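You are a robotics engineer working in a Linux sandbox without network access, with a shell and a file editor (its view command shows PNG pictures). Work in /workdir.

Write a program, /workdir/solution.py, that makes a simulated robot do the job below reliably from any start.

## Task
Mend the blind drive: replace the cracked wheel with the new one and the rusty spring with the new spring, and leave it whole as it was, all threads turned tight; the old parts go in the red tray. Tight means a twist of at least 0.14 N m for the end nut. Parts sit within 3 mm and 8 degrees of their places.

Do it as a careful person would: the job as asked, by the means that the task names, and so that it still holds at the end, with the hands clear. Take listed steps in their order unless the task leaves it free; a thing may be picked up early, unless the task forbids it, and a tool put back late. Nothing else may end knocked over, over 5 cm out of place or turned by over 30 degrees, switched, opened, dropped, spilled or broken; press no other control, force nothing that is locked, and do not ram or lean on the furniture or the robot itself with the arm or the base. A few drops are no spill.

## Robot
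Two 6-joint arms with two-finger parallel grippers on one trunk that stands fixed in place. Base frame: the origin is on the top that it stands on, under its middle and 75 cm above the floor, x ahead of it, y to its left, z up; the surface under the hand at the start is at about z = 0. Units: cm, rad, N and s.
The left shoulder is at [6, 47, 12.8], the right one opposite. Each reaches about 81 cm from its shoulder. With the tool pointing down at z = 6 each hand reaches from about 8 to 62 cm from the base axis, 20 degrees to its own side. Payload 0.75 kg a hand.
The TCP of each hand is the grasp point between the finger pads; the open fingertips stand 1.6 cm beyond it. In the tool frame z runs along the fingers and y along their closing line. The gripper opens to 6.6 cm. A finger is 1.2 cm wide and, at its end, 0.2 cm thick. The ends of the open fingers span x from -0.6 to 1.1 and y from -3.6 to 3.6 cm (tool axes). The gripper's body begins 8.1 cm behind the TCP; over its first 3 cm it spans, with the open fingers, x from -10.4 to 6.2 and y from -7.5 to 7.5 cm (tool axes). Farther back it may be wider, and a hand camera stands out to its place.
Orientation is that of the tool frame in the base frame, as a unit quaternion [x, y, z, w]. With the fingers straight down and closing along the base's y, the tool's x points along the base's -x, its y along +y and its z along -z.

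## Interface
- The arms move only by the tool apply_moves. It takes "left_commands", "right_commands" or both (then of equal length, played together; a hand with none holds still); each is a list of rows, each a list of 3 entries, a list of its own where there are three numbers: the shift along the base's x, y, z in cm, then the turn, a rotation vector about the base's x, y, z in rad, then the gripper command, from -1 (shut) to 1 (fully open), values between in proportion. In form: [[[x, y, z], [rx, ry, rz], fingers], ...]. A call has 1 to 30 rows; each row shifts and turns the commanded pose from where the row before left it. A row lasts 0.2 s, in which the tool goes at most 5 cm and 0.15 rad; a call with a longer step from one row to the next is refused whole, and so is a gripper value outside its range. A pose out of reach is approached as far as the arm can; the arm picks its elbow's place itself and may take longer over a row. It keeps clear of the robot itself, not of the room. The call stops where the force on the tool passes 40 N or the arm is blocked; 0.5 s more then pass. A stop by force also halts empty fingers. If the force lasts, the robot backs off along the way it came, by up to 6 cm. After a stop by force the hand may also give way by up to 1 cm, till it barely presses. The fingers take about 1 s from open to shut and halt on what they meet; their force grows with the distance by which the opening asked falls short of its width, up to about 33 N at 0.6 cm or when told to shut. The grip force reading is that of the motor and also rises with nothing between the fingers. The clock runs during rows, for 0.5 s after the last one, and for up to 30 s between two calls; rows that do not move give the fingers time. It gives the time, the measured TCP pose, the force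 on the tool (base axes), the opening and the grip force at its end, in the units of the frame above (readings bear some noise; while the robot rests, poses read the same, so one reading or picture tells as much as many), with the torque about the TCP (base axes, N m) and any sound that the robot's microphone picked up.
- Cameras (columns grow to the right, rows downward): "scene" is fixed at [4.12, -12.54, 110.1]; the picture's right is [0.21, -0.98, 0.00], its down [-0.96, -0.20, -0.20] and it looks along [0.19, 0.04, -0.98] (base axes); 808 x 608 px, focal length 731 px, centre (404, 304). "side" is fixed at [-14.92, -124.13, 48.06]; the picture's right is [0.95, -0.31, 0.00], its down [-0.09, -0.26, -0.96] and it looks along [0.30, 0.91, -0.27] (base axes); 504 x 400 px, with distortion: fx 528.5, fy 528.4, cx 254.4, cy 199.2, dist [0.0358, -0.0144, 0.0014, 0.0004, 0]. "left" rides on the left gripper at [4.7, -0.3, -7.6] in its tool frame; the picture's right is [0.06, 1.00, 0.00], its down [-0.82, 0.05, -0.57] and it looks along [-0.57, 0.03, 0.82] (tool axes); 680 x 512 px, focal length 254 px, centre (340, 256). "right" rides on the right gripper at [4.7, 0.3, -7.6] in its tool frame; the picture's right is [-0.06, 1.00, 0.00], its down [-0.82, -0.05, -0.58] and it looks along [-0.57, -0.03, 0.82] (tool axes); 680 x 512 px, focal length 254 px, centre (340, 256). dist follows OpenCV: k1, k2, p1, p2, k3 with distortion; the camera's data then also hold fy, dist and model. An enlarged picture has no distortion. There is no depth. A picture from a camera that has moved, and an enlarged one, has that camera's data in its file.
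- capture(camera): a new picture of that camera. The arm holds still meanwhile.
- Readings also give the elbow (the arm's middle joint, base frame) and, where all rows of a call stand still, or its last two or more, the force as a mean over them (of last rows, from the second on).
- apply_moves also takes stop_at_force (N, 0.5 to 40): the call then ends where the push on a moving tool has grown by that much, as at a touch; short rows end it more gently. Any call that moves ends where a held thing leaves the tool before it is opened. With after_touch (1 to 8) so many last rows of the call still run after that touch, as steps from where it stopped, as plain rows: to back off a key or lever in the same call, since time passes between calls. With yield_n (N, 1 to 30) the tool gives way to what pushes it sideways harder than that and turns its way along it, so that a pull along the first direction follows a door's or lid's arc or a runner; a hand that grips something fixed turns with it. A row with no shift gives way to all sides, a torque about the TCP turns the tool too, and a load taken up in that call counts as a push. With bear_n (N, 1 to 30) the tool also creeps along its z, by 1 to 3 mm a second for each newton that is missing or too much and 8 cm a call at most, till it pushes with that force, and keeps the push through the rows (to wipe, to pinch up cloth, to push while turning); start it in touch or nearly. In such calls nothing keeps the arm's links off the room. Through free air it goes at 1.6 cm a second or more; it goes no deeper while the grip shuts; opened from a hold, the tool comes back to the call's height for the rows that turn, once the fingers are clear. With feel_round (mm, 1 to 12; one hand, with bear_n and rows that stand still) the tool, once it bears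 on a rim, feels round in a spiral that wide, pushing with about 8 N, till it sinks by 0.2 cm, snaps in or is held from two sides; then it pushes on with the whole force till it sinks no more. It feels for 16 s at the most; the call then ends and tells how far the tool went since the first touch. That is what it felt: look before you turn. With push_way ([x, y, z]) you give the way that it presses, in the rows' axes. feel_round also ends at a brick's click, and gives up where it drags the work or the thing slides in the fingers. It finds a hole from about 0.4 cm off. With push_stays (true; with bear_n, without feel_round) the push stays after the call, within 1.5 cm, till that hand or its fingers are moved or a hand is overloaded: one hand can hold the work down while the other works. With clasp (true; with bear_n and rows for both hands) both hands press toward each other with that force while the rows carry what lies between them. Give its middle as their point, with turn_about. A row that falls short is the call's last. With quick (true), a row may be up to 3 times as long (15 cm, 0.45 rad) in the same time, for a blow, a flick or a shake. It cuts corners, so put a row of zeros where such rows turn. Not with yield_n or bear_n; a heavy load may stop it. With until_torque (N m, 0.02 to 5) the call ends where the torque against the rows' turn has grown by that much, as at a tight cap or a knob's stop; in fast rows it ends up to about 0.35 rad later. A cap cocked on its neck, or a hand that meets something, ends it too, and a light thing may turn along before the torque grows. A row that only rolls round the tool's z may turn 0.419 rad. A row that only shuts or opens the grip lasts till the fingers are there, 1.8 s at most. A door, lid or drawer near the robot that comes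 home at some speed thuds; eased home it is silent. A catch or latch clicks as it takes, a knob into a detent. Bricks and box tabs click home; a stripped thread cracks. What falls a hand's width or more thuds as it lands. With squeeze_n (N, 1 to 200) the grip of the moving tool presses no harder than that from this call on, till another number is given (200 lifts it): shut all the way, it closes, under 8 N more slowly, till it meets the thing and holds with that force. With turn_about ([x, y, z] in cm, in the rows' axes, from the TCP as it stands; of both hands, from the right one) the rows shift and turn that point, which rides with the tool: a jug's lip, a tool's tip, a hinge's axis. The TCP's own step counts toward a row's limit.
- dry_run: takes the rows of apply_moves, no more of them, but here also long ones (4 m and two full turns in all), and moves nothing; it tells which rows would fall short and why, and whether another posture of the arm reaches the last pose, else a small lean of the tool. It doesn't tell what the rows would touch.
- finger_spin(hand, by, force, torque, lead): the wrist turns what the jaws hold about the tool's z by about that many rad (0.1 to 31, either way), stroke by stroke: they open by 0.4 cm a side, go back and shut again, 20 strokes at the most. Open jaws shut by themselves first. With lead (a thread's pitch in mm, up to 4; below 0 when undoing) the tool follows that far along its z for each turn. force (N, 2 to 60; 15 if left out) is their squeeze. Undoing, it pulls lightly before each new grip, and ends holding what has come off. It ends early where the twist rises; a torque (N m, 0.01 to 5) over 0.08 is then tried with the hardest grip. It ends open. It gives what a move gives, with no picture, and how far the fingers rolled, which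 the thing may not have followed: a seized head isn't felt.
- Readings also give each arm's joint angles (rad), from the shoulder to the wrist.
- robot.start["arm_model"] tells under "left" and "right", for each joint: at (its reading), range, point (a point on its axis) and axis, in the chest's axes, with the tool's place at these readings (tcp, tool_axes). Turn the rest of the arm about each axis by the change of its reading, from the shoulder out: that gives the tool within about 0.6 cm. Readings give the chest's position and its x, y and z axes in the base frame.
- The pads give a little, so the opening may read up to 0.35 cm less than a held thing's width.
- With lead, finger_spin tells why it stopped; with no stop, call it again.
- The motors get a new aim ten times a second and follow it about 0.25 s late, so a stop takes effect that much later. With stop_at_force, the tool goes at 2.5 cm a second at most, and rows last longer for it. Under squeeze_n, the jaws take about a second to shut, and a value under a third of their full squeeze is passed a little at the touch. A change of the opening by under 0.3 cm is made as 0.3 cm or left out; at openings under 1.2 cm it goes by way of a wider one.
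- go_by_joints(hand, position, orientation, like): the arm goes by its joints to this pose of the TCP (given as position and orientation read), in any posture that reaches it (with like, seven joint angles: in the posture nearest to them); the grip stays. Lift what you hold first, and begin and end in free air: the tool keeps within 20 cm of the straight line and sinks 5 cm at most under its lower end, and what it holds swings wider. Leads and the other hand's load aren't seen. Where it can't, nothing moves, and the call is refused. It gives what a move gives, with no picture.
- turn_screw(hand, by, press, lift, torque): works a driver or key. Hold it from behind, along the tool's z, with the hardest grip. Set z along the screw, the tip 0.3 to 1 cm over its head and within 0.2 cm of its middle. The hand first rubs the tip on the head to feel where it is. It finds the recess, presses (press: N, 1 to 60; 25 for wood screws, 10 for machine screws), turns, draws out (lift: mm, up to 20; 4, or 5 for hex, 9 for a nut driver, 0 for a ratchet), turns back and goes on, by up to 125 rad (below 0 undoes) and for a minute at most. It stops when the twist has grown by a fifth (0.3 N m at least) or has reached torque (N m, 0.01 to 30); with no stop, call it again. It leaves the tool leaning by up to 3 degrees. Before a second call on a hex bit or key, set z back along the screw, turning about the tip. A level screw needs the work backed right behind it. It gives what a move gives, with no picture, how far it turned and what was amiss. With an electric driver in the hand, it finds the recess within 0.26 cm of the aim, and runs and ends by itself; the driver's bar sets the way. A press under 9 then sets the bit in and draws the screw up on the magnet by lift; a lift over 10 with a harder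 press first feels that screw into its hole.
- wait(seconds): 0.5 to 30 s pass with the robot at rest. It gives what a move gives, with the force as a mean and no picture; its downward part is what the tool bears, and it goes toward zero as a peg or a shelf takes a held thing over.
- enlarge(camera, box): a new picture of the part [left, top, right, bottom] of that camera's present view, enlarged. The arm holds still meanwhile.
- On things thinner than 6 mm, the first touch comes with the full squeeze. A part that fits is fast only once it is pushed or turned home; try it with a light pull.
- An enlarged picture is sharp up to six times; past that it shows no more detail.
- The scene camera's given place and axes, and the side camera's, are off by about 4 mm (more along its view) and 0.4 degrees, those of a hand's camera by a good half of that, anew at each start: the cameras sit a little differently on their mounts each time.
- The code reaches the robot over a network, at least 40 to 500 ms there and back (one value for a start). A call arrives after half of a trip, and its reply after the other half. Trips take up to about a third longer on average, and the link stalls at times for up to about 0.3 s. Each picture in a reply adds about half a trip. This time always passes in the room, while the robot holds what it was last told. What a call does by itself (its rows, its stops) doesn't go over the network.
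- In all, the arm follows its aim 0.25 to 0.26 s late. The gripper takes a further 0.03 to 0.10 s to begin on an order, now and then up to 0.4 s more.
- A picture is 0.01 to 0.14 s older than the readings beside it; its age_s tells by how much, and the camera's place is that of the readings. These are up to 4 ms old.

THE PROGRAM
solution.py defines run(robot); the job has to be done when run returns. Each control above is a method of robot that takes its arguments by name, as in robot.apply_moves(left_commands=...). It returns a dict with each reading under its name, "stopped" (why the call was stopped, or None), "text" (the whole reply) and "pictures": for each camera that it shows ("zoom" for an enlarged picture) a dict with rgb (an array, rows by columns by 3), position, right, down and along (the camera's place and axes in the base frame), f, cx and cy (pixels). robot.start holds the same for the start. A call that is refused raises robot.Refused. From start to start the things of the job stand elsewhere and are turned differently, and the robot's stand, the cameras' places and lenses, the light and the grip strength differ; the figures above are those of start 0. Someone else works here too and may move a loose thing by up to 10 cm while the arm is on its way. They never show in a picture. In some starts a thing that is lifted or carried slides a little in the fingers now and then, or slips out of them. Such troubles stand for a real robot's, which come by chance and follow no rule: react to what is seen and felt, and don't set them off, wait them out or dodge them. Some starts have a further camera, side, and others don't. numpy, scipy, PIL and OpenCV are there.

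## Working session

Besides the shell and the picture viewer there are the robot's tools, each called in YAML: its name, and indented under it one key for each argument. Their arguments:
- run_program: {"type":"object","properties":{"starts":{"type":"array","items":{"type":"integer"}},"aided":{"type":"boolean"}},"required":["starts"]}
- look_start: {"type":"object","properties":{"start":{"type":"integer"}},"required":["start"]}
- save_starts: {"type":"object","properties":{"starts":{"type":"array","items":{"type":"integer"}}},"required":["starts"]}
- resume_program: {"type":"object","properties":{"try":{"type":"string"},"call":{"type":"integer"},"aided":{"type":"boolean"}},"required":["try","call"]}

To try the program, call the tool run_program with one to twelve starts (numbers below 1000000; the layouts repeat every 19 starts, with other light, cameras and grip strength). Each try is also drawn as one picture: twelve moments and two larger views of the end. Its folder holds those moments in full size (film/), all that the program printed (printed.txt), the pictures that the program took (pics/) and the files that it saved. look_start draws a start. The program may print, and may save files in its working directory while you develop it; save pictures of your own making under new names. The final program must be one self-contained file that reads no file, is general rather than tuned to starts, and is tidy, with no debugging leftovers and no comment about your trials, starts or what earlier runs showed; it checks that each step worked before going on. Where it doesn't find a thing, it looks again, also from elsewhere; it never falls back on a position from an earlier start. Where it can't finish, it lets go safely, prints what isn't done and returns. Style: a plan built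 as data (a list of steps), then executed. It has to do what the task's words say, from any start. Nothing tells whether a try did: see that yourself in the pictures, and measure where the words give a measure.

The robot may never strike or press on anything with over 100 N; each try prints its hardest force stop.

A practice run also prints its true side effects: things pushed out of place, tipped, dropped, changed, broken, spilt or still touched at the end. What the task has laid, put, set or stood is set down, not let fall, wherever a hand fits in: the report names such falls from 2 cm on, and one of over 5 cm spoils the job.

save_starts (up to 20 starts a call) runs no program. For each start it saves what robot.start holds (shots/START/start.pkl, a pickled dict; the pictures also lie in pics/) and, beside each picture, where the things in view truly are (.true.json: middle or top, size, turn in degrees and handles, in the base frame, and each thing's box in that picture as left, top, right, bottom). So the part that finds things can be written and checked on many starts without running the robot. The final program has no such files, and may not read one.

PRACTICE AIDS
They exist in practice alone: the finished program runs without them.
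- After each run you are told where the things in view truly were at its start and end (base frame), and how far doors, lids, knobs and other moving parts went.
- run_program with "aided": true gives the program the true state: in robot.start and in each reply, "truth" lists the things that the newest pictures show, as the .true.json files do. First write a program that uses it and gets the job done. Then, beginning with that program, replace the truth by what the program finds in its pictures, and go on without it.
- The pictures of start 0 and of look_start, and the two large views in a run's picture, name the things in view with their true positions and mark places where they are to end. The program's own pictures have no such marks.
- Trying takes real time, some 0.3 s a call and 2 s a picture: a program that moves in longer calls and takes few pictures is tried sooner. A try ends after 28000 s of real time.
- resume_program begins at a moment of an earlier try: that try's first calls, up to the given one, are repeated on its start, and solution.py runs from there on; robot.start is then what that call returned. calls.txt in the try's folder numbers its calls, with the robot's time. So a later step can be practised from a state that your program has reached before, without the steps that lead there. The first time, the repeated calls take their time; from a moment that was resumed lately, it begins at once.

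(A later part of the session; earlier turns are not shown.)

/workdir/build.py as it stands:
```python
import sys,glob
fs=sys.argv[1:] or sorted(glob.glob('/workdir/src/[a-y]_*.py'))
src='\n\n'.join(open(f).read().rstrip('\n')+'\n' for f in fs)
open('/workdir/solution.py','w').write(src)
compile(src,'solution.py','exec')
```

```bash
cd /workdir && cat src/g_work.py src/d_parts.py
```

```text
# ---------------------------------------------------------------- handling the parts

LIGHT_SQUEEZE, SQUEEZE, FULL_SQUEEZE = 6, 20, 200      # N
MOST_TROUBLES = 12                  # in one step of the plan
PITCH = 0.125
STROKE = 5.6
LEAD = PITCH * STROKE / (2 * np.pi)
FIRM_TWIST, LEAST_TWIST = 0.36, 0.29        # N m as read, with the wrist's own friction
TRAY_SLOTS = {SPRING: 3.3, WHEEL: -2.3}
SIDE_STEPS = [np.zeros(2), *arc(0.09, 0, sweep=4 * np.pi, count=5)[:, :2]]


class Fitter(Bench):
    def carry_out(self, part, goal):
        """Get a part from wherever it is to a goal, taking stock and going on after each trouble."""
        troubles, shaken = 0, False
        for _ in range(60):
            try:
                if shaken:
                    self.recover()
                    shaken = False
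                if part.reached(goal):
                    return
                if troubles >= MOST_TROUBLES:
                    break
                self.advance(part, goal)
            except (Trouble, self.robot.Refused) as trouble:
                print(f'{part.name}: {trouble}')
                troubles, shaken = troubles + 1, True
        raise Trouble(f'gave up on the {part.name}')

    def advance(self, part, goal):
        """Do the next thing that brings a part nearer to its goal."""
        if self.block is None:
            return self.find_block()
        if not self.tray_known:
            return self.find_tray()
        if part.place == 'unknown':
            return self.find_part(part)
        at_pin = self.nearest_arm(self.block)
        if part.place == 'likely pin':
            return self.check_pin(at_pin, part)
        if part.place == 'pin':
            return self.fasten(at_pin, part) if goal == 'tight' else self.take_off_pin(at_pin, part)
        holder = next((arm for arm in self.arms if arm.load is part), None)
        aside = goal == 'table' or part.fallen
        last = holder if aside else self.nearest_arm(self.tray if goal == 'tray' else self.block)
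        if holder is None:
            reaches = last and last.spare(part.pose[:3, 3] + WRIST + [0, 0, 6]) > -EASY_GAIN
            taker = last if reaches else self.nearest_arm(part.pose)
            self.inspect(taker, part)
            return part.reached(goal) or self.pick_up(taker, part)
        self.use(holder)
        if holder is last and not aside:
            if goal == 'tray':
                return self.put_in_tray(holder)
            if not part.offered and lean_of(part.pose) < 0.25:
                return self.put_on_pin(holder)
        self.bad_spots.append(self.free_spot(part, holder, last))
        self.set_down(holder, shift(*self.bad_spots[-1]))
        self.bad_spots.pop()

    def recover(self):
        """Take stock of what the hands hold, and raise them."""
        for arm in self.active:
            if arm.load:
                arm.set_fingers(0)
            if arm.load and not self.holds(arm, arm.load):
                arm.load.dropped = True
                over_pin = self.block is not None and norm((arm.hand - self.block)[:2, 3]) < 2
                self.release(arm, 'likely pin' if over_pin else 'unknown', shift(z=arm.load.shape.landing))
            elif not arm.load:
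                arm.set_fingers(np.clip(arm.opening + 1.2, 3, FULL_OPENING))
            if arm.hand[2, 3] < CRUISE - 0.5:
                arm.move(arm.raised(arm.hand, CRUISE), pace=1, free=False)

    def stand_back(self):
        """Set down anything still held, and take both hands home."""
        for part in self.at('hand'):
            self.carry_out(part, 'table')
        self.recover()
        self.send_home()

    # ------------------------------------------------------------ gripping and letting go

    @staticmethod
    def holds(arm, part):
        return abs(arm.opening - part.width) < 0.35

    def check_hold(self, arm):
        if not self.holds(arm, arm.load):
            raise Trouble('it is not in the fingers')

    def grip(self, arm, part, hand, heights, squeeze=SQUEEZE, rise=0.0):
        """Come down round a part, go back up by any rise, and shut the fingers on it."""
        arm.asked = part.width + 1.4
        arm.approach(hand, heights)
        if rise:
            arm.move(shift(z=heights[-1] + rise) @ hand, pace=0.3)
        arm.set_fingers(0, squeeze_n=squeeze)
        if not self.holds(arm, part):
            raise Trouble('the fingers missed it')

    @staticmethod
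    def take_up(arm, part, where):
        """Count a gripped part as held; the fingers have centred it."""
        part.place, part.pose, arm.load = 'hand', inv(arm.hand) @ where, part
        part.pose[1, 3], part.offered, part.dropped = 0, False, part.fallen

    @staticmethod
    def release(arm, place, where):
        part, opening, arm.load = arm.load, arm.load.width + 1.3, None
        part.put(place, where)
        arm.set_fingers(opening)

    # ------------------------------------------------------------ table and tray

    def pick_up(self, arm, part):
        self.grip(arm, part, self.hand_for(arm, part, part.pose), (part.depth + 0.7, 0.9, 0.3, 0))
        self.take_up(arm, part, part.pose)
        arm.move(shift(z=4) @ arm.hand, pace=1.5)
        self.check_hold(arm)

    def set_down(self, arm, frame):
        self.call_up(arm)
        part = arm.load
        hand = self.hand_for(arm, part, frame)
        arm.travel(shift(z=4.5) @ hand)
        arm.move(shift(z=1) @ hand, pace=0.8)
        self.check_hold(arm)
        if not arm.touch_down(shift(z=0.1) @ hand, MAT + 0.6):
            raise Trouble('it met no ground')
        above = shift(z=part.depth + 1) @ arm.hand
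        self.release(arm, 'table', arm.hand @ part.pose)
        arm.move(above, pace=1)
        self.inspect(arm, part)

    def put_in_tray(self, arm):
        arm.travel(arm.raised(arm.facing(self.tray[:3, 3]) @ shift(x=-2), CRUISE + 4.5))
        self.check_hold(arm)
        if not self.note_tray(arm.look_past_load()):
            raise Trouble('the tray is not where it was')
        self.set_down(arm, self.tray @ shift(TRAY_SLOTS[arm.load.shape], 0, TRAY_FLOOR))

    # ------------------------------------------------------------ the pin

    def over_pin(self, arm, height, roll=0.0):
        return arm.facing(self.block[:3, 3] + [0, 0, height], roll)

    def look_down_pin(self, arm, part, roll, rises=(0,)):
        """Stand over the pin with open fingers and measure the part on top of the stack, if it is there."""
        self.use(arm)
        arm.asked = FULL_OPENING
        arm.travel(self.over_pin(arm, PIN_TOP + FINGER_END + 1.6, roll))
        return self.see_on_pin(arm, part, rises)

    def check_pin(self, arm, part):
        """Look, if need be from two sides, whether a part is on the pin."""
        roll = arm.joints[5]
        if not (self.look_down_pin(arm, part, roll)
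                or self.look_down_pin(arm, part, roll - np.copysign(1.6, roll), (-0.7, -0.35, 0, 0.4, 0.8, 1.2))):
            part.place = 'unknown'
            raise Trouble('it is not on the pin')

    def on_block(self, arm):
        """The held part's pose in the block's frame."""
        return inv(self.block) @ arm.hand @ arm.load.pose

    def on_axis(self, arm, height, aside=(0, 0)):
        """The hand pose that has the held part on the pin's axis at a height, turned as it is now."""
        return self.block @ pose(upright(self.on_block(arm))[:3, :3], (*aside, height)) @ inv(arm.load.pose)

    def slide_to(self, arm, height, stage, aside=(0, 0)):
        """Slide the held part along the pin in stages of about so many cm. Tells whether nothing held it up."""
        start = self.on_block(arm)[2, 3]
        for level in np.linspace(start, height, int(abs(height - start) / stage) + 2)[1:]:
            arm.move(self.on_axis(arm, level, aside), pace=max(0.4 * stage, 0.4), free=False)
            self.check_hold(arm)
            if self.on_block(arm)[2, 3] > level + (0.35 if arm.upthrust > 5 else 0.7):
                return False
        return True

    def lower_to_seat(self, arm):
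        """Slide the held part down till it rests on its seat, and let go. Where it catches, try a little aside."""
        part, shape = arm.load, arm.load.shape
        for number, aside in enumerate(SIDE_STEPS):
            if number:
                arm.move(self.on_axis(arm, self.on_block(arm)[2, 3] + 0.4, aside), pace=0.4, free=False)
            held_up = not self.slide_to(arm, shape.landing - 1, 0.42, aside)
            height = self.on_block(arm)[2, 3]
            if shape is NUT and height < NUT.seat + 0.3:
                part.pose, part.fallen, part.dropped = NUT.turned_over(part.pose), True, True
                raise Trouble('it slides past its thread, so it is the wrong way up')
            if not held_up:
                raise Trouble('it met no seat')
            if height < shape.landing + shape.slack:
                arm.ease()
                self.release(arm, 'likely pin', self.on_block(arm))
                return arm.move(arm.raised(arm.hand, MAT + PIN_TOP + FINGER_END + 1), pace=1.5)
            if height > (PIN_TOP + PIN_STEP) / 2 and shape is not NUT:
                break
        raise Trouble('it caught on the pin')

    def lift_wheel(self, arm, wheel, height):
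        """Raise a wheel out of the chain guard. If the guard comes too, put both back.

        They cling when pressed together, so a rising hand grips the wheel lightly and lifts it slowly.
        """
        self.grip(arm, wheel, self.over_pin(arm, height + WHEEL.hold), (2.2, 1, 0.3, -0.15), LIGHT_SQUEEZE, rise=0.3)
        self.take_up(arm, wheel, self.block @ shift(z=height))
        arm.move(self.on_axis(arm, height + 0.7), pace=0.04, free=False)
        arm.set_fingers(0, squeeze_n=SQUEEZE)
        self.slide_to(arm, WHEEL.seat + 4, 2)
        if not self.see_guard(arm):
            self.lower_to_seat(arm)
            raise Trouble('the chain guard comes up with it')

    def take_off_pin(self, arm, part):
        if part.shape is NUT:
            self.unscrew(arm, part)
        else:
            if not self.look_down_pin(arm, part, 0):
                raise Trouble('it is not seen on the pin')
            height = max(part.shape.seat, part.pose[2, 3] - 0.15)
            if part.shape is WHEEL:
                self.lift_wheel(arm, part, height)
            else:
                self.grip(arm, part, self.over_pin(arm, height + part.shape.hold), (2.2, 1, 0.3, 0))
                self.take_up(arm, part, self.block @ shift(z=height))
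        self.slide_to(arm, CRUISE - MAT - part.shape.hold, 2)
        self.calibration.doubt_block(0.15, 0.01)
        self.see_in_hand(arm)

    def put_on_pin(self, arm):
        part = arm.load
        part.offered = True
        arm.travel(self.hand_for(arm, part, self.block @ shift(z=CRUISE - MAT - part.shape.hold)))
        self.check_hold(arm)
        self.see_in_hand(arm)
        for height in (1.3, 0.7):
            arm.move(self.on_axis(arm, PIN_TOP + height), pace=0.8)
        self.see_in_hand(arm)
        arm.approach(self.on_axis(arm, PIN_TOP), (0.5, 0.3, 0.2))
        self.lower_to_seat(arm)

    # ------------------------------------------------------------ the nut

    def grip_nut(self, arm, nut, roll, first):
        """Centre the hand on the pin with the wrist rolled this far, and shut it on the nut."""
        if first:
            seen = self.look_down_pin(arm, nut, roll, NUT.seat - nut.pose[2, 3] + NUT.run * np.array([0, 0.5, 1]))
        else:
            arm.set_fingers(NUT.width + 1.4)
            arm.roll(roll - arm.joints[5])
            seen = self.see_on_pin(arm, nut)
        if not seen:
            raise Trouble('it is not seen on the pin')
        hand = self.over_pin(arm, nut.pose[2, 3] + NUT.hold + 0.05, roll)
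        self.grip(arm, nut, hand, (1.6, 0.7, 0.2, 0) if first else (0,), FULL_SQUEEZE)

    def unscrew(self, arm, nut):
        """Turn the nut stroke by stroke till it follows a light pull."""
        for stroke in range(12):
            self.grip_nut(arm, nut, -STROKE / 2, stroke == 0)
            arm.move(shift(z=0.06) @ arm.hand, free=False)
            if stroke == 0:
                arm.roll(0.6, turn_a_row=0.06)
            arm.roll(STROKE / 2 - arm.joints[5], LEAD)
            nut.pose = shift(z=LEAD) @ nut.pose
            if nut.pose[2, 3] > NUT.landing - 0.24:
                low = arm.hand
                arm.move(shift(z=0.3) @ low, free=False)
                rise = arm.hand[2, 3] - low[2, 3]
                if rise > 0.14:
                    return self.take_up(arm, nut, shift(z=rise) @ self.block @ nut.pose)
                arm.move(shift(z=-0.03) @ low, free=False)
        raise Trouble('it does not come off its thread')

    def fasten(self, arm, nut):
        """Run the nut down stroke by stroke till its twist rises at its seat, and tighten it."""
        for stroke in range(14):
            self.grip_nut(arm, nut, STROKE / 2, stroke == 0)
            arm.move(shift(z=-0.08) @ arm.hand, free=False)
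            pace = 0.08 if nut.pose[2, 3] < NUT.seat + 0.2 else 0.25
            stopped = arm.roll(-STROKE / 2 - arm.joints[5], -LEAD, pace, until_torque=0.08)
            nut.pose = shift(z=LEAD * (arm.joints[5] / STROKE - 0.5)) @ nut.pose
            if stopped and nut.pose[2, 3] < NUT.seat + 0.25 and self.tighten(arm, nut):
                nut.tight = True
                return self.recover()
        raise Trouble('it does not run down its thread')

    def tighten(self, arm, nut):
        """Turn the nut on in small steps till it bears a firm twist. Tells whether it is tight."""
        self.grip_nut(arm, nut, 0.5, False)
        twists = []
        while len(twists) < 40 and max(twists, default=0) < FIRM_TWIST:
            arm.roll(-0.022)
            twists.append(-arm.twist)
        arm.ease()
        return max(twists) > LEAST_TWIST
@dataclass(frozen=True)
class Shape:
    """A round part. All heights but the seat's are above its underside."""
    rings: tuple                    # sharp edges: radius, height and, if lobed, the lobes' depth
    tubes: tuple                    # solids: radius, low, high, bore
    width: float                    # between the fingers
    tip: float                      # height of the fingertips when it is held
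    seat: float                     # height of its underside on the pin
    slack: float = 0.4              # if the pin seems to stop it within this much of its seat, it is there
    smooth: bool = True             # its walls have straight flanks
    coiled: bool = False            # its many like edges hide its tilt, its distance and its place in the fingers
    run: float = 0.0                # how far it rises from its seat till it is off its thread
    falls: tuple = (np.pi / 2,)     # tilts at which it can lie fallen over; without pi, its two ends look alike

    @property
    def radius(self):
        return max(ring[0] for ring in self.rings)

    @property
    def height(self):
        return max(tube[2] for tube in self.tubes)

    @property
    def lobed(self):
        return any(len(ring) > 2 for ring in self.rings)

    @property
    def hold(self):
        """Height of the TCP when it is held."""
        return self.tip + FINGER_END

    @property
    def landing(self):
        """Height at which it comes to rest when it is slid down the pin."""
        return self.seat + self.run

    def turned_over(self, frame):
        return frame @ pose(rot([np.pi, 0, 0]), (0, 0, self.height))

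    def grasp(self, lean):
        """The hand's pose on it, leaning about the fingers' closing line."""
        pivot = shift(z=self.tip + 0.3 + 0.6 * abs(lean))
        return pivot @ pose(rot([0, lean, 0])) @ pointing_down((0, 0, FINGER_END - 0.3), 0)

    def side_grasps(self, frame, leans):
        """Hand poses across its widest part when it lies at frame."""
        _, low, high, _ = self.tubes[0]
        waist = shift(*apply(frame, (0, 0, (low + high) / 2))) @ spin(np.arctan2(frame[1, 2], frame[0, 2]))
        hand = pointing_down((0, 0, FINGER_END - min(self.radius / 2, 0.7)), 0)
        hands = [waist @ turn @ pose(rot([0, lean, 0])) @ hand for turn in TURNS for lean in leans]
        return [hand for hand in hands if abs(hand[:3, 1] @ frame[:3, 2]) < 0.12]

    def middle(self, frame):
        return apply(frame, (0, 0, self.height / 2))

    def lowest(self, frame):
        return min(apply(frame, drum(*tube[:3]))[:, 2].min() for tube in self.tubes)

    def resting(self, turn):
        """Its pose when it is turned so and touches the ground, with its middle over the origin."""
        body = pose(rot(turn)) @ shift(z=-self.height / 2)
        return shift(z=-self.lowest(body)) @ body

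    def rests(self):
        """The poses in which it can rest on level ground, upright or fallen over."""
        return [turn @ self.resting([0, tilt, 0]) for tilt in (0, *self.falls)
                for turn in (TURNS if self.lobed or 0 < tilt < np.pi else TURNS[:1])]

    def rims(self, margin=0.0):
        return drum(self.radius + margin, -margin, self.height + margin)

    def tubes_at(self, z):
        return [(radius, low + z, high + z, bore) for radius, low, high, bore in self.tubes]

    def outline(self, others=()):
        """Its outline, less what it hides of itself and what other tubes on its axis hide."""
        rings = [arc(*ring, count=60) if len(ring) == 2 else lobes(*ring) for ring in self.rings]

        def outline(eye):
            sides = [flanks(eye, radius + 0.02, low, high) for radius, low, high, _ in self.tubes if self.smooth]
            edges = np.vstack(rings + sides)
            hidden = np.any([behind_tube(eye, edges[:, :3], *tube) for tube in [*self.tubes, *others]], 0)
            return edges[~hidden]

        return outline

    def even_outline(self):
        """Its outline with flanks, thinned so that rings that are seen edge on count for no more than their length."""
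        outline = replace(self, smooth=True).outline()

        def thinned(eye):
            edges = outline(eye)
            cells = np.round(unit(edges[:, :3] - eye) * norm(eye) * 10 / self.radius) @ [1, 1e3, 1e6]
            return edges[np.unique(cells, return_index=True)[1]]

        return thinned

    def skin(self, eye):
        """Points on the wall that faces the eye and on the top."""
        radius, low, high, bore = self.tubes[-1]
        facing = np.arctan2(eye[1], eye[0]) - 1
        walls = [arc(radius, z, start=facing, sweep=2, count=12) for z in np.linspace(low, high, 6)[1:-1]]
        return np.vstack(walls + [arc((radius + bore) / 2, high, count=24)])[:, :3]


WHEEL = Shape(((1.347, 2.6), (0.633, 2.6), (2.397, 1.0), (2.396, 0.054), (1.396, 1.135), (0.633, 0)),
              ((2.38, 0, 1, 0), (1.33, 1, 2.6, 0.63)), width=2.7, tip=1.35, seat=2.8, slack=1.5,
              falls=(np.pi / 2, 2.15, np.pi))
SPRING = Shape(((0.877, 1.58), (0.677, 1.67), (0.882, 0.26)), ((0.88, 0.1, 1.6, 0.7),),
               width=1.7, tip=0.5, seat=5.35, slack=0.9, coiled=True)
ADAPTER = Shape(((1.768, 3.5), (0.647, 3.5), (1.809, -0.02), (1.46, -0.02)), ((1.76, 0, 3.5, 0.65),),
                width=3.5, tip=2.0, seat=4.12, slack=0.7, smooth=False, falls=(np.pi / 2, np.pi))
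COLLAR = Shape(((1.254, 0.9), (1.299, 0.823), (0.706, 0.89), (0.626, 0.805), (1.298, 0.03), (0.625, 0.07)),
               ((1.28, 0.06, 0.82, 0.64),), width=2.5, tip=0.25, seat=7.64)
NUT = Shape(((0.429, 1.4), (1.313, 1.415, 0.075), (1.408, 0.085, 0.08)), ((1.25, 0, 1.4, 0.43),),
            width=2.7, tip=0.15, seat=8.62, smooth=False, run=0.76)
BARE_PIN = [(0.6, 0, PIN_STEP, 0), (0.42, PIN_STEP, PIN_TOP, 0), (2.85, 2.5, 3.95, 2.5)]

# Name, shape, whether it is brown or yellow, whether it is on the pin at first; from the bottom up.
PARTS = [('cracked wheel', WHEEL, True, True), ('new wheel', WHEEL, False, False),
         ('rusty spring', SPRING, True, True), ('new spring', SPRING, False, False),
         ('tube adapter', ADAPTER, False, True), ('brass collar', COLLAR, True, True), ('end nut', NUT, False, True)]
```

```bash
cd /workdir && cat tmp/inject.py; cat tmp/ff.py; cat tmp/probe.py; cat devkit.py; ls runs | tail -30
```

```text
INJ=dict(rng=None,left={},p=.4)
@hook(Arm,'travel')
def _(old,a,goal,**k):
    rng=INJ['rng']=INJ['rng'] or np.random.default_rng(int(abs(a.robot.start['left_position'][0])*1000))
    part=a.load; far=norm(gap(goal,a.hand)[:2])>6
    if part and far and not part.fallen and not INJ['left'].get(part.name) and len(INJ['left'])<5 and rng.random()<INJ['p']:
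        INJ['left'][part.name]=1
        A,B=a.raised(a.hand,CRUISE),a.raised(goal,CRUISE); u=unit((B-A)[:3,3]); s=rng.uniform(.05,.8)
        a.move(A,between(A,B,s))
        g=2*(part.shape.width+1)/6.6-1; d=(1.0*u).tolist()
        a.note(a.robot.apply_moves(**{a.side+'_commands':[[d,[0,0,0],-1]]+[[d,[0,0,0],g]]*4})); a.aim=None
        rep=a.robot.capture(camera='scene'); T={t['name']:t for t in things(rep.get('truth',[]))}; t=T.get(part.name)
        print('   DROP',part.name,'call',a.robot.n,'from',a.hand[:3,3],'->',t and (np.round(t['centre'],1).tolist(),t['tilt']))
        raise Trouble('injected')
    old(a,goal,**k)
import sys; sys.path.insert(0,'/workdir')
from lib import *
import re,os,builtins
exec(open('/workdir/devkit.py').read().split("MM=np")[0])
def pic(run,n,kind,white):
    d=json.load(open(f'/workdir/runs/{run}/pics/{n:03d}_{kind}.json')); d['rgb']=np.array(Image.open(f'/workdir/runs/{run}/pics/{n:03d}_{kind}.png').convert('RGB')); return Picture.of(d,white)
print(json.load(open('/workdir/runs/031_start9501/pics/170_scene.json')))
def run(robot):
    import glob
    DEV['first']=sorted(glob.glob('/workdir/runs/025_start7617/pics/*_scene.png'))[1]
    F=restore('/workdir/runs/027_start7617/s299.pkl',robot)
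    for n in ('tube adapter','end nut','new spring'):
        p=F.parts[n]; p.place='unknown'; p.dropped=True
    for name,goal,_ in PLAN[7:]:
        try: F.carry_out(F.parts[name],goal); print(name,'ok',F.parts[name].pose[:3,3])
        except Trouble as t: print(name,t); break
    F.stand_back()
    F.robot.capture(camera='scene')
import pickle,os,time
np.set_printoptions(suppress=True,linewidth=200,precision=2)
def things(x):
    if isinstance(x,dict):
        if 'name' in x and 'centre' in x: yield x
        else:
            for v in x.values(): yield from things(v)
    elif isinstance(x,(list,tuple)):
        for v in x: yield from things(v)
class Recorder:
    def __init__(s,robot,first=0):
        s.robot,s.start,s.Refused,s.n,s.log,s.t=robot,robot.start,robot.Refused,first,[],0
    def __getattr__(s,name):
        if name.startswith('__') or name=='robot': raise AttributeError(name)
        def call(**k):
            r=getattr(s.robot,name)(**k); s.n+=1; s.t=r.get('time_s',s.t); s.last=r if 'stopped' in r and 'left_opening' in r else getattr(s,'last',None)
            s.log.append((s.n,name,k,{a:b for a,b in r.items() if a!='pictures'}))
            with open('log.pkl','ab') as f: pickle.dump(s.log[-1],f)
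            if r.get('truth') and name in('capture','enlarge'): trace('      truth',' | '.join('%s %s y%.0f t%.0f'%(t['name'].split()[-1] if t['name'][0] not in 'nr' else t['name'][0]+t['name'].split()[-1],np.round(t['centre'],1).tolist(),t['yaw'],t['tilt']) for t in {t['name']:t for t in things(r['truth'])}.values() if t['name'].split()[-1] in('block','guard','wheel','spring','adapter','collar','nut')))
            if r.get('stopped'): trace('   STOP',r['stopped'])
            return r
        return call
    def __reduce__(s): return (dict,())
DEV=dict(views=0,robot=None,quiet=False)
def say(*a):
    r=DEV['robot']; print('[%d %.0fs]'%(r.n,r.t),*a,file=open('said.txt','a'))
def trace(*a):
    with open('trace.txt','a') as f: print('[%d]'%DEV['robot'].n,*a,file=f)
def keep(tag,pic,**more):
    DEV['views']+=1
    pickle.dump(dict(tag=tag,jpg=cv2.imencode('.png',pic.rgb)[1],focal=pic.focal,centre=pic.centre,camera=pic.camera,open=cv2.imencode('.png',pic.open)[1],call=DEV['robot'].n,**more),open('v%03d.pkl'%DEV['views'],'wb'))
class _P(pickle.Pickler):
    def reducer_override(s,o):
        if isinstance(o,type) and globals().get(o.__name__) is o and o.__module__ not in('builtins','numpy') and not o.__module__.startswith(('scipy','itertools')): return (eval,('CLASSES[%r]'%o.__name__,))
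        if isinstance(o,Picture): return (eval,("CLASSES['Picture'](CLASSES['np'].zeros((%d,%d,3),'uint8'),%r,%r,CLASSES['np'].array(%r))"%(*o.rgb.shape[:2],o.focal,o.centre.tolist(),o.camera.tolist()),))
        if isinstance(o,Shape): return (eval,('CLASSES[%r]'%[k for k in('WHEEL','SPRING','ADAPTER','COLLAR','NUT') if globals()[k] is o][0],))
        return NotImplemented
def save(fitter):
    _P(open('s%d.pkl'%fitter.robot.n,'wb')).dump(dict(F=fitter))
def restore(path,robot=None):
    import builtins; builtins.CLASSES=globals(); S=pickle.load(open(path,'rb'))
    if robot is None: return S
    F=S['F']; F.robot=DEV['robot']=Recorder(robot,int(path.split('/s')[-1][:-4]))
    for a in F.arms: a.robot=F.robot
    d=os.path.dirname(path)
    for o,n in [(F,'scene')]+[(a,a.side) for a in F.arms]:
        if not isinstance(getattr(o,'lens',None),Lens):
            import json,types; from PIL import Image
            shot=dict(robot.start['pictures'].get(n) or robot.capture(camera=n)['pictures'][n],rgb=np.array(Image.open(d+f'/pics/000_{n}.png').convert('RGB')))
            o.lens=Lens(types.SimpleNamespace(start=dict(pictures={n:shot})),n)
        o.lens.robot=F.robot
    import glob
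    fv=getattr(F,'first_view',None)
    if fv is None or not fv.rgb.any():
        from PIL import Image
        src=DEV.get('first') or sorted(glob.glob(d+'/pics/*_scene.png'))[1]
        f=F.lens.first; F.first_view=Picture(np.minimum(np.round(np.array(Image.open(src).convert('RGB'))/F.lens.white),255).astype(np.uint8),f.focal,f.centre,f.camera)
    return F
MM=np.array([10,10,10,57.3,57.3,57.3])
def hook(cls,name):
    def deco(f):
        old=getattr(cls,name); setattr(cls,name,lambda s,*a,**k:f(old,s,*a,**k)); return f
    return deco
@hook(Arm,'move')
def _(old,a,*g,**k):
    try: old(a,*g,**k)
    finally: trace(a.side[0],'move',g[-1][:3,3],'' if k.get('free',True) else 'touch','miss',(gap(a.hand,g[-1])*MM).round(1),'F',np.array(a.robot.last[a.side+'_wrist_force']).round(),'open',a.opening)
@hook(Arm,'roll')
def _(old,a,angle,*g,**k):
    h=a.hand; r=old(a,angle,*g,**k); trace(a.side[0],'roll %.2f'%angle,'to %.3f'%a.joints[5],'went',(gap(a.hand,h)*10)[:3].round(1),'twist %.3f'%a.twist,'F',np.array(a.robot.last[a.side+'_wrist_force']).round(),'open',a.opening,r); return r
@hook(Arm,'set_fingers')
def _(old,a,*g,**k):
    old(a,*g,**k); trace(a.side[0],'fingers',g,a.opening)
@hook(Picture,'lock')
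def _(old,p,outline,guesses,*a):
    f=old(p,outline,guesses,*a)
    if DEV['robot'] is not None and outline is not finger_outline:
        import sys; who=sys._getframe(2); who=who.f_back if who.f_code.co_name=='best_fit' else who; part=who.f_locals.get('part'); tag=(part.name+' '+who.f_back.f_code.co_name) if part else 'block'
        g=min(guesses,key=lambda g:norm(step_between(g,f.pose)*[1,1,1,9,9,9]))
        trace('   see',tag,'%.2f %d'%(f.support,f.count),'at',f.pose[:3,3],'tilt',np.degrees(f.pose[:2,2]).round(1),'off',(gap(f.pose@shift(z=0 if part else 10),g@shift(z=0 if part else 10))*MM).round(1))
        keep(tag,p,pose=f.pose,guesses=guesses,edges=outline(p.eye(f.pose)),support=f.support)
    return f
@hook(Picture,'fit')
def _(old,p,outline,guess,*a):
    f=old(p,outline,guess,*a)
    if outline is guard_outline and DEV['robot'] is not None:
        trace('   see guard %.2f %d'%(f.support,f.count),(gap(f.pose,guess)*MM).round(1)); keep('guard',p,pose=f.pose,edges=outline(None),support=f.support)
    return f
@hook(Fitter,'advance')
def _(old,F,part,goal):
    save(F); trace('=====',part.name,part.place,'->',goal); say(part.name,part.place,'->',goal); old(F,part,goal)
@hook(Bench,'note_tray')
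def _(old,F,p):
    r=old(F,p); trace('   tray',r,F.tray[:3,3],np.degrees(rotvec(F.tray[:3,:3])[2]).round()); keep('tray',p,pose=F.tray,edges=np.c_[TRAY_POINTS,np.tile([1,0,0],(len(TRAY_POINTS),1))],support=r); return r
@hook(Bench,'free_spot')
def _(old,F,*a):
    r=old(F,*a); trace('   spot',r); return r
@hook(Bench,'__init__')
def _(old,F,robot):
    DEV['robot']=None; old(F,Recorder(robot)); DEV['robot']=F.robot
@hook(Fitter,'recover')
def _(old,F):
    trace('===== recover'); old(F)
@hook(Bench,'how_it_lies')
def _(old,F,p,part):
    g=part.pose; r=old(F,p,part); q=g if r is None else r
    trace('   lies',part.name,None if r is None else (apply(r,(0,0,part.shape.height/2)),'axis',r[:3,2],'tilt %.0f'%np.degrees(tilt_of(r))))
    keep('lies '+part.name,p,pose=q,guess=g,edges=part.shape.even_outline()(p.eye(q)),support=float(r is not None)); return r
@hook(Bench,'find_fallen')
def _(old,F,part):
    old(F,part); trace('   fallen',part.name,apply(part.pose,(0,0,part.shape.height/2)),'axis',part.pose[:3,2])
@hook(Bench,'hand_for')
def _(old,F,arm,part,frame):
    h=old(F,arm,part,frame)
    if part.dropped: trace('   hand_for',h[:3,3],'z',h[:3,2],'lean %.2f'%lean_of(h),'to part %.2f'%lean_of(inv(frame)@h),'clear %.1f'%clearance(h,part.width+1.4,F.obstacles(part)),'spare %.1f'%arm.spare_for(h))
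    return h
025_start7604
025_start7607
025_start7610
025_start7612
025_start7613
025_start7614
025_start7615
025_start7616
025_start7617
025_start7618
026_start9501
026_start9502
026_start9505
026_start9506
026_start9508
026_start9509
026_start9511
026_start9513
026_start9514
026_start9516
026_start9517
026_start9518
027_start7617
028_start7617
029_start7617
030_start7617
031_start9501
031_start9503
031_start9507
031_start9512
```

```bash
cd /workdir && python3 build.py && awk 'length>120' solution.py | wc -l && (timeout 280 python3 fake.py 3 2>&1 | tail -5; timeout 280 python3 fake.py 12 2>&1 | tail -5)
```

```text
0
The blind drive is mended.
calls 492 pictures 73 sim 783 s real 33 s nut turned -0.50
cracked wheel [2.27 0.07 0.4 ]; new wheel [-0.   0.   2.8]; rusty spring [-3.35 -0.03  0.4 ]; new spring [-0.    0.    5.35]; tube adapter [-0.    0.    4.12]; brass collar [-0.    0.    7.64]; end nut [-0.    0.    8.61]
The blind drive is mended.
calls 495 pictures 73 sim 813 s real 33 s nut turned -0.44
cracked wheel [2.25 0.1  0.4 ]; new wheel [0.  0.  2.8]; rusty spring [-3.42  0.14  0.4 ]; new spring [0.   0.   5.35]; tube adapter [0.   0.   4.12]; brass collar [0.   0.   7.64]; end nut [0.   0.   8.61]
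```

```bash
cd /workdir && cat src/a_geo.py src/b_vis.py src/c_block.py
```

```text
"""Mend the blind drive: strip the pin, bin the old wheel and spring, rebuild it with the new ones.

Lengths are in cm and angles in rad. Poses are 4 x 4 matrices. The origin of a part is the
middle of its underside; that of the block is where the pin's axis meets the mat.
"""
from dataclasses import dataclass, replace
from functools import cached_property
from itertools import product

import cv2
import numpy as np
from numpy.linalg import inv, norm
from scipy.spatial import cKDTree
from scipy.spatial.transform import Rotation


# ---------------------------------------------------------------- geometry

def rot(vector):
    return Rotation.from_rotvec(vector).as_matrix()


def rotvec(matrix):
    return Rotation.from_matrix(matrix).as_rotvec()


def pose(turn=np.eye(3), place=(0, 0, 0)):
    result = np.eye(4)
    result[:3, :3], result[:3, 3] = turn, place
    return result


def shift(x=0.0, y=0.0, z=0.0):
    return pose(place=(x, y, z))


def spin(angle):
    return pose(rot([0, 0, angle]))


TURNS = [spin(step * np.pi / 12) for step in range(24)]


def apply(frame, points):
    return np.asarray(points, float) @ frame[:3, :3].T + frame[:3, 3]


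def unit(vectors):
    return vectors / (norm(vectors, axis=-1, keepdims=True) + 1e-12)


def gap(to, start):
    """Shift and turn, in the common axes, that lead from one pose to another."""
    return np.r_[to[:3, 3] - start[:3, 3], rotvec(to[:3, :3] @ start[:3, :3].T)]


def nudged(frame, step):
    """The frame after a shift and turn in its own axes."""
    return frame @ pose(rot(step[3:]), step[:3])


def step_between(start, to):
    change = inv(start) @ to
    return np.r_[change[:3, 3], rotvec(change[:3, :3])]


def between(start, to, share):
    step = gap(to, start) * share
    return pose(rot(step[3:]) @ start[:3, :3], start[:3, 3] + step[:3])


def pointing_down(place, yaw):
    """Tool pose with the fingers down; at yaw 0 the hand camera is on the robot's side."""
    return pose(rot([0, 0, yaw]) @ rot([0, np.pi, 0]), place)


def tilt_of(frame):
    return np.arccos(np.clip(frame[2, 2], -1, 1))


def lean_of(hand):
    return np.pi - tilt_of(hand)


def upright(frame):
    """The frame stood straight, with its place and its turn about the vertical kept."""
    return shift(*frame[:3, 3]) @ spin(np.arctan2(frame[1, 0] - frame[0, 1], frame[0, 0] + frame[1, 1]))


def corners(low, high):
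    return np.array(list(product(*zip(low, high))), float)


def grid(xs, ys):
    return np.stack(np.meshgrid(xs, ys, [0.0], indexing='ij'), -1)[:, :, 0]


def kalman(state, cover, slope, surprise, noise):
    gain = cover @ slope.T @ inv(slope @ cover @ slope.T + noise)
    cover = cover - gain @ slope @ cover
    return state + gain @ surprise, (cover + cover.T) / 2


class Chain:
    """Kinematics of one arm. On either side, a growing last angle turns a lowered hand anticlockwise."""
    JOINTS = [0, 1, 3, 4, 5, 6]

    def __init__(self, start, side):
        model = start['arm_model'][side]
        chest = pose(np.array(start['chest axes']).T, start['chest position'])
        tool_axes = Rotation.from_matrix(np.array(model['tool_axes']).T).as_matrix()
        self.tool = chest @ pose(tool_axes, model['tcp'])
        self.points = apply(chest, model['point'])[self.JOINTS]
        axes = unit(np.array(model['axis'])[self.JOINTS] @ chest[:3, :3].T)
        self.signs = np.r_[np.ones(5), -np.sign(axes[5] @ self.tool[:3, 2])]
        self.axes, self.rest = axes * self.signs[:, None], self.joints_of(model['at'])

    def joints_of(self, readings):
        return np.array(readings)[self.JOINTS] * self.signs

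    def forward(self, joints):
        """The tool's pose and its Jacobian."""
        frame, axes, points = np.eye(4), [], []
        turns = rot(self.axes * (joints - self.rest)[:, None])
        for axis, point, turn in zip(self.axes, self.points, turns):
            axes.append(frame[:3, :3] @ axis)
            points.append(apply(frame, point))
            frame = frame @ pose(turn, point - turn @ point)
        frame = frame @ self.tool
        return frame, np.hstack([np.cross(axes, frame[:3, 3] - np.array(points)), axes]).T

    def place(self, joints):
        return self.forward(joints)[0]

    def solve(self, goal, joints):
        for _ in range(40):
            frame, jacobian = self.forward(joints)
            miss = gap(goal, frame)
            if abs(miss).max() < 1e-5:
                break
            step = np.linalg.lstsq(jacobian, miss, rcond=None)[0]
            joints = joints + step * min(1, 0.3 / abs(step).max())
        return joints
# ---------------------------------------------------------------- fitting outlines to pictures
# An outline is a function of the eye's place that gives the visible edge points of a thing,
# one a row: the point and the edge's direction, in the thing's own frame.

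FEWEST_POINTS = 25


def line(start, end, step=0.25, trim=0.15):
    start, end = np.array(start, float), np.array(end, float)
    length = norm(end - start)
    shares = np.linspace(trim / length, 1 - trim / length, max(int(length / step), 2))[:, None]
    return np.hstack([start + shares * (end - start), 0 * shares + (end - start) / length])


def arc(radius, z, middle=(0, 0), start=0.0, sweep=2 * np.pi, count=48):
    angle = start + (np.arange(count) + 0.5) / count * sweep
    cos, sin = np.cos(angle), np.sin(angle)
    return np.stack([middle[0] + radius * cos, middle[1] + radius * sin, z + 0 * cos, -sin, cos, 0 * cos], 1)


def drum(radius, low, high):
    """Points round the two ends of a cylinder."""
    return np.vstack([arc(radius, z, count=12)[:, :3] for z in (low, high)])


def lobes(radius, z, depth, count=10):
    angle = (np.arange(120) + 0.5) / 120 * 2 * np.pi
    out = np.stack([np.cos(angle), np.sin(angle), 0 * angle], 1)
    reach, slope = radius + depth * np.cos(count * angle), -count * depth * np.sin(count * angle)
    along = slope[:, None] * out + reach[:, None] * np.cross([0, 0, 1], out)
    return np.hstack([reach[:, None] * out + [0, 0, z], unit(along)])


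def flanks(eye, radius, low, high):
    """The two lines along which a cylinder stands out against the ground."""
    away = np.hypot(*eye[:2])
    if away < 1.15 * radius:
        return np.zeros((0, 6))
    angles = np.arctan2(eye[1], eye[0]) + np.arccos(radius / away) * np.array([-1, 1])
    feet = radius * np.stack([np.cos(angles), np.sin(angles)], 1)
    return np.vstack([line((*foot, low), (*foot, high), 0.15, 0.1) for foot in feet])


def behind_box(eye, points, low, high):
    ray = points - eye + 1e-9
    a, b = (np.array(low) - eye) / ray, (np.array(high) - eye) / ray
    return np.maximum(np.minimum(a, b).max(1), 0) < np.minimum(np.maximum(a, b).min(1), 1)


def behind_tube(eye, points, radius, low, high, bore=0.0):
    ray = points - eye + 1e-9
    square, along = (ray[:, :2] ** 2).sum(1), ray[:, :2] @ eye[:2]

    def crossings(r):
        half = np.sqrt(np.maximum(along ** 2 - square * (eye[:2] @ eye[:2] - r * r), 0))
        return (-along - half) / square, (-along + half) / square

    a, b = (low + 0.02 - eye[2]) / ray[:, 2], (high - 0.02 - eye[2]) / ray[:, 2]
    enter, leave = crossings(radius - 0.02)
    enter = np.maximum(np.maximum(enter, np.minimum(a, b)), 0)
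    leave = np.minimum(np.minimum(leave, np.maximum(a, b)), 1)
    hidden = enter < leave
    if bore:
        bore_enter, bore_leave = crossings(bore + 0.02)
        hidden &= (bore_enter > enter) | (bore_leave < leave)
    return hidden


def colour_dot(a, b):
    """Product of two colour gradients that counts a change of hue more than one of brightness."""
    return (a * b).mean(-1) + 3 * ((a * b).mean(-1) - a.mean(-1) * b.mean(-1))


@dataclass
class Fit:
    pose: np.ndarray
    support: float = 0.0            # share of the outline that lies on edges
    count: int = 0                  # its points that do
    weight: np.ndarray = None       # information on the pose, in the thing's axes

    def merit(self):
        return self.support * self.count


class Picture:
    """An image with its camera's pose and a mask of the pixels that are open to view."""

    def __init__(self, rgb, focal, centre, camera, mask=None):
        self.rgb, self.focal, self.centre, self.camera = rgb, focal, np.array(centre, float), camera
        self.size = np.array(rgb.shape[1::-1])
        self.tone = cv2.GaussianBlur(np.sqrt(rgb.astype(np.float32) + 4) * 16, (0, 0), 0.7)
        self.open = np.ones(rgb.shape[:2], np.uint8) if mask is None else mask

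    @classmethod
    def of(cls, shot, white=1.0):
        axes = Rotation.from_matrix(np.array([shot['right'], shot['down'], shot['along']]).T).as_matrix()
        rgb = np.minimum(np.round(shot['rgb'] / white), 255).astype(np.uint8)
        return cls(rgb, float(shot['f']), (shot['cx'] - 0.5, shot['cy'] - 0.5), pose(axes, shot['position']))

    def without(self, *bodies):
        """The picture less what these bodies, given by their corners, cover."""
        mask = self.open.copy()
        for body in bodies:
            cv2.fillConvexPoly(mask, cv2.convexHull(self.project(body).astype(np.int32)), 0)
        return Picture(self.rgb, self.focal, self.centre, self.camera, mask)

    def coarser(self, detail, place):
        """The picture shrunk to about so many pixels a cm at a place."""
        factor = self.focal / norm(place - self.camera[:3, 3]) / detail
        if factor < 1.2:
            return self
        rgb, mask = (cv2.resize(image, None, fx=1 / factor, fy=1 / factor, interpolation=cv2.INTER_AREA)
                     for image in (self.rgb, self.open))
        return Picture(rgb, self.focal / factor, (self.centre + 0.5) / factor - 0.5, self.camera, mask)

    def project(self, points):
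        seen = (points - self.camera[:3, 3]) @ self.camera[:3, :3]
        return self.centre + self.focal * seen[..., :2] / np.maximum(seen[..., 2:], 0.1)

    def sample(self, image, pixels):
        grid = pixels.astype(np.float32).reshape(len(pixels), -1, 2)
        values = cv2.remap(image, grid[..., 0], grid[..., 1], cv2.INTER_LINEAR, borderMode=cv2.BORDER_REPLICATE)
        return values.reshape(pixels.shape[:-1] + image.shape[2:])

    def shows(self, pixels):
        inside = ((pixels > 3) & (pixels < self.size - 4)).all(-1)
        return inside & (self.sample(self.open, pixels) > 0)

    def colours(self, points):
        """The colours at points, and which of these are in view."""
        pixels = self.project(points)
        return self.sample(self.rgb, pixels).astype(np.float32), self.shows(pixels)

    def eye(self, frame):
        return apply(inv(frame), self.camera[:3, 3])

    def trace(self, outline, frame):
        """Points of an outline that are in view, with their pixels and the edge normals there."""
        edges = outline(self.eye(frame))
        points = apply(frame, edges[:, :3])
        pixels = self.project(points)
        along = unit(self.project(points + 1e-3 * edges[:, 3:] @ frame[:3, :3].T) - pixels)
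        seen = self.shows(pixels) if len(edges) else np.zeros(0, bool)
        return edges[seen, :3], pixels[seen], along[seen, ::-1] * [-1, 1]

    def edges_across(self, pixels, normals, reach):
        """Offsets and strengths of the edges met along each normal."""
        steps, sideways = np.arange(-reach - 2, reach + 3.0), np.arange(-2, 3.0)
        grid = (pixels[:, None, None] + steps[:, None, None] * normals[:, None, None]
                + sideways[:, None] * (normals[:, ::-1] * [1, -1])[:, None, None])
        profile = self.sample(self.tone, grid).mean(2)
        slope = (profile[:, 2:] - profile[:, :-2]) / 2
        strength = np.sqrt(np.maximum(colour_dot(slope, slope), 0))
        before, here, after = strength[:, :-2], strength[:, 1:-1], strength[:, 2:]
        peak = (here > before) & (here >= after) & (here > 1.2)
        offset = steps[2:-2] + 0.5 * (before - after) / np.minimum(before - 2 * here + after, -1e-6)
        return offset * peak, here * peak

    def fit(self, outline, guess, reaches, spread):
        """Pull an outline onto the edges, searching less far (in pixels) in each round."""
        frame, prior = guess, np.diag(1 / np.array(spread, float) ** 2)
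        for reach in reaches:
            points, pixels, normals = self.trace(outline, frame)
            if len(points) < FEWEST_POINTS:
                return Fit(frame)
            offsets, strengths = self.edges_across(pixels, normals, reach + 1)
            view = inv(self.camera) @ frame
            seen = apply(view, points)
            pull = np.c_[normals, -(normals * seen[:, :2]).sum(1) / seen[:, 2]] * self.focal / seen[:, 2:]
            pull = pull @ view[:3, :3]
            slope = np.hstack([pull, np.cross(points, pull)])
            rows, step = np.arange(len(points)), np.zeros(6)
            for sigma in np.maximum(reach * np.array([0.7, 0.6, 0.5, 0.4, 0.35, 0.3]), 0.8):
                near = np.exp(-0.5 * ((offsets - (slope @ step)[:, None]) / sigma) ** 2)
                best = (np.sqrt(np.minimum(strengths, 25)) * near).argmax(1)
                offset, strength = offsets[rows, best], strengths[rows, best]
                miss = offset - slope @ step
                trust = strength / (strength + 3) / (1 + (miss / (0.6 * sigma)) ** 2) / max(sigma, 1) ** 2 / 2
                weight = slope.T @ (slope * trust[:, None]) + prior
                step = np.linalg.solve(weight, slope.T @ (trust * offset) + prior @ step_between(frame, guess))
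            frame = nudged(frame, step)
        good = (strength > 1.5) & (abs(offset - slope @ step) < 1.0)
        return Fit(frame, good.mean(), good.sum(), weight)

    @cached_property
    def edge_field(self):
        """Edge direction at each pixel as a doubled-angle vector, so that the contrast's sign drops out."""
        gx, gy = (cv2.Sobel(self.tone, cv2.CV_32F, *order) / 8 for order in ((1, 0), (0, 1)))
        xx, yy, xy = colour_dot(gx, gx), colour_dot(gy, gy), colour_dot(gx, gy)
        return cv2.GaussianBlur(np.dstack([xx - yy, 2 * xy]) * (self.open / (xx + yy + 9))[..., None], (0, 0), 1.2)

    def slide(self, outline, guesses, reach):
        """Slide each guess on the level, by about reach cm at most; the best matches come first."""
        matches, up = [], self.camera[2, :3]
        for frame in guesses:
            points, pixels, normals = self.trace(outline, frame)
            if len(points) < FEWEST_POINTS:
                continue
            view = inv(self.camera) @ frame
            middle = apply(view, points.mean(0))
            span = int(reach * self.focal / max(middle[2], 5)) + 1
            corner = np.floor(pixels.min(0)).astype(int)
            cells = np.round(pixels - corner).astype(int)
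            stencil = np.zeros((*(cells.max(0)[::-1] + 1), 2), np.float32)
            doubled = np.c_[normals[:, 0] ** 2 - normals[:, 1] ** 2, 2 * normals.prod(1)]
            np.add.at(stencil, (cells[:, 1], cells[:, 0]), doubled)
            window = cv2.warpAffine(self.edge_field, np.float32([[1, 0, span - corner[0]], [0, 1, span - corner[1]]]),
                                    (stencil.shape[1] + 2 * span, stencil.shape[0] + 2 * span))
            scores = cv2.matchTemplate(window, stencil, cv2.TM_CCORR)
            row, column = np.unravel_index(scores.argmax(), scores.shape)
            ray = middle + np.array([column - span, row - span, 0]) * middle[2] / self.focal
            moved = ray * (up @ middle) / (up @ ray) - middle
            matches.append((scores.max(), self.camera @ shift(*moved) @ view))
        return [frame for _, frame in sorted(matches, key=lambda match: -match[0])]

    def search(self, outline, guesses, reach, spread, count):
        """The best fits of an outline within reach of the guesses, the best first."""
        starts = self.slide(outline, guesses, reach)[:count]
        return sorted((self.fit(outline, start, (6, 4, 3, 2), spread) for start in starts), key=lambda fit: -fit.count)

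    def lock(self, outline, guesses, reach, spread, details):
        """The best fit, found at the first of two details (pixels a cm) and refined at the second."""
        coarse, fine = (self.coarser(detail, guesses[0][:3, 3]) for detail in details)
        fits = coarse.search(outline, guesses, reach, spread, 5)
        return fine.fit(outline, fits[0].pose, (5, 4, 3, 2), spread) if fits else Fit(guesses[0])


class Lens:
    """One of the robot's cameras. Its colour cast is taken from the bright things in its first picture."""

    def __init__(self, robot, name):
        self.robot, self.name = robot, name
        shot = robot.start['pictures'][name]
        pixels = shot['rgb'][shot['rgb'].max(-1) < 250] + 1.0
        bright = pixels[pixels.min(1) >= np.percentile(pixels.min(1), 70)]
        self.white = np.median(bright / bright.mean(1, keepdims=True), 0)
        self.first = Picture.of(shot, self.white)

    def take(self, camera, points=None):
        """A picture; if points are given, enlarged to just show them from the camera's present pose."""
        if points is None:
            return Picture.of(self.robot.capture(camera=self.name)['pictures'][self.name], self.white)
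        pixels, size = self.first.project(apply(self.first.camera @ inv(camera), points)), self.first.size
        low, high = np.clip(pixels.min(0) - 10, 0, size), np.clip(pixels.max(0) + 10, 0, size)
        half = np.maximum((high - low) / 2, size / 12)
        middle = np.clip((low + high) / 2, half, size - half)
        box = [int(value) for value in np.r_[middle - half, middle + half]]
        return Picture.of(self.robot.enlarge(camera=self.name, box=box)['pictures']['zoom'], self.white)
# ---------------------------------------------------------------- shapes

MAT = 0.6                           # thickness of the mat
BLOCK_HALF, BLOCK_TOP = (7.0, 5.0), 2.19
PIN_TOP, PIN_STEP = 10.28, 8.4      # the pin is threaded and thinner between these heights
FINGER_END = 1.63                   # how far the fingertips stand beyond the TCP
FULL_OPENING = 6.6


def guard_outline(_eye):
    return np.vstack([arc(2.844, 3.914, count=120), arc(2.5, 3.914, count=120)])


def plate_edges():
    """Edges of the steel bracket on the block and of the chain guard."""
    edges = [line((-2.2, -3.594, 2.46), (2.2, -3.594, 2.46), 0.2), guard_outline(None)[::3]]
    edges += [line((-3.6, y, 4.458), (3.6, y, 4.458)) for y in (4.125, 4.389)]
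    for side in (-1, 1):
        x = 3.587 * side
        edges += [line((x, -2.2, 2.46), (x, -0.9, 2.46), 0.15), line((x, 0.9, 2.46), (x, 4.1, 2.46), 0.2),
                  line((x, 4.125, 2.6), (x, 4.125, 4.5), 0.2),
                  arc(1.444, 2.46, (2.143 * side, -2.15), (side - 3) * np.pi / 4, np.pi / 2, 10),
                  line((5.776 * side, -0.8, 2.428), (5.776 * side, 0.8, 2.428), 0.12)]
        edges += [line((3.7 * side, y, 2.428), (5.72 * side, y, 2.428), 0.15) for y in (-0.795, 0.795)]
    return np.vstack(edges + [arc(0.304, PIN_TOP, count=20)])


def block_outline(tubes):
    """Outline of the block, less what the tubes (radius, low, high) on its pin hide."""
    fixed, half, rounding = plate_edges(), BLOCK_HALF, 0.254

    def outline(eye):
        edges = [fixed]
        for axis in (0, 1):
            for side in (-1, 1):
                outside = side * eye[axis] > half[axis]
                middle = np.array([half[axis] - rounding, rounding if outside else BLOCK_TOP - rounding])
                out, z = middle + rounding * unit(np.array([side * eye[axis], eye[2]]) - middle)[::-1] * [1, -1]
                ends = [(side * out, end, z) if axis == 0 else (end, side * out, z)
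                        for end in (0.4 - half[1 - axis], half[1 - axis] - 0.4)]
                edges.append(line(*ends, 0.4))
        edges = np.vstack(edges)
        points = edges[:, :3]
        hidden = behind_box(eye, points, (-3.57, 4.2, 2.2), (3.57, 4.35, 4.37))
        for tube in [(2.75, 2.5, 3.9, 2.65), (0.55, 2.5, 8.7), *tubes]:
            hidden |= behind_tube(eye, points, *tube)
        return edges[~hidden]

    return outline


BLOCK_BODIES = [corners((-7, -5, 0), (7, 5, 2.5)), corners((-3.6, -3, 2), (3.6, 4.4, 4.5)),
                corners((-1.8, -1.8, 4), (1.8, 1.8, PIN_TOP))]
PIN_BODIES = [drum(2.9, 2.5, 4), drum(1.8, 4, PIN_TOP)]
BLOCK_POINTS = np.vstack([grid(np.linspace(-7, 7, 11), np.linspace(-5, 5, 8)).reshape(-1, 3) + [0, 0, 2.4],
                          line((-3.6, 4.3, 4.5), (3.6, 4.3, 4.5), 1)[:, :3], arc(2.85, 4, count=12)[:, :3],
                          *[arc(1.5, z, count=8)[:, :3] for z in (6, 8, PIN_TOP)]])
TRAY_HALF, TRAY_FLOOR, TRAY_RIM = np.array([6.5, 5.0]), 0.4, 2.2
TRAY_POINTS = np.array([point for point in grid(*np.linspace(0.3 - TRAY_HALF, TRAY_HALF - 0.3, 11).T).reshape(-1, 3)
                        if (abs(point[:2]) > TRAY_HALF - 0.4).any()]) + [0, 0, TRAY_RIM]
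TRUNK_POINTS = np.vstack([arc(5.5 if z < 12 else 2.5, z, count=16)[:, :3] for z in range(2, 40, 2)])

# Sharp edges of the open finger on the tool's +y side, and the corners of its whole body.
FINGER_EDGES = [((0.83, 3.3, 1.628), (-0.116, 3.3, 1.632), 0.08), ((-0.116, 3.3, 1.632), (-1.204, 3.295, -4.8), 0.25),
                ((0.458, 3.308, -0.521), (-0.557, 3.312, -5.76), 0.25),
                ((0.458, 3.308, -0.521), (1.599, 3.298, -4.69), 0.25),
                ((0.934, 3.598, 1.3), (2.356, 4.793, -4.2), 0.25)]
FINGER_BODY = np.array([(0.95, 3.25, 1.72), (-0.2, 3.25, 1.72), (0.95, 3.65, 1.72), (-1.3, 3.25, -4.8),
                        (2.5, 3.25, -4.2), (2.5, 5.0, -4.2), (-1.3, 7.0, -4.8), (2.5, 7.0, -4.8)])


def finger_outline(_eye):
    return np.vstack([line(np.multiply(start, mirror), np.multiply(end, mirror), step)
                      for mirror in ((1, 1, 1), (1, -1, 1)) for start, end, step in FINGER_EDGES])


def finger_bodies(opening):
    body = FINGER_BODY - [0, (FULL_OPENING - opening) / 2, 0]
    return [body, body * [1, -1, 1]]


def gripper_boxes(opening):
    """Boxes, by their opposite corners in the tool's frame, that hold the fingers and the gripper's body."""
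    slices = [(-0.7, 1.3, 1.0, 0.3, FINGER_END), (-0.9, 1.8, 2.0, -1.5, 0.3), (-1.3, 2.5, 4.0, -8.1, -1.5)]
    return [((back, -opening / 2 - side, root), (front, opening / 2 + side, end))
            for back, front, side, root, end in slices] + [((-10.4, -7.5, -20), (6.2, 7.5, -8.1))]


def clearance(hand, opening, points):
    """How far the gripper is from the nearest of the points, and its body from the mat; below 0 if they meet."""
    boxes, points = np.array(gripper_boxes(opening)), apply(inv(hand), points)[:, None]
    beyond = np.maximum(boxes[:, 0] - points, points - boxes[:, 1])
    distances = norm(np.maximum(beyond, 0), axis=-1) + np.minimum(beyond.max(-1), 0)
    return min(distances.min(), apply(hand, corners(*boxes[-1]))[:, 2].min() - MAT)
```

```bash
cd /workdir && cp -r src old/src_032 && cp solution.py old/solution_032.py
```

```text
(no output)
```

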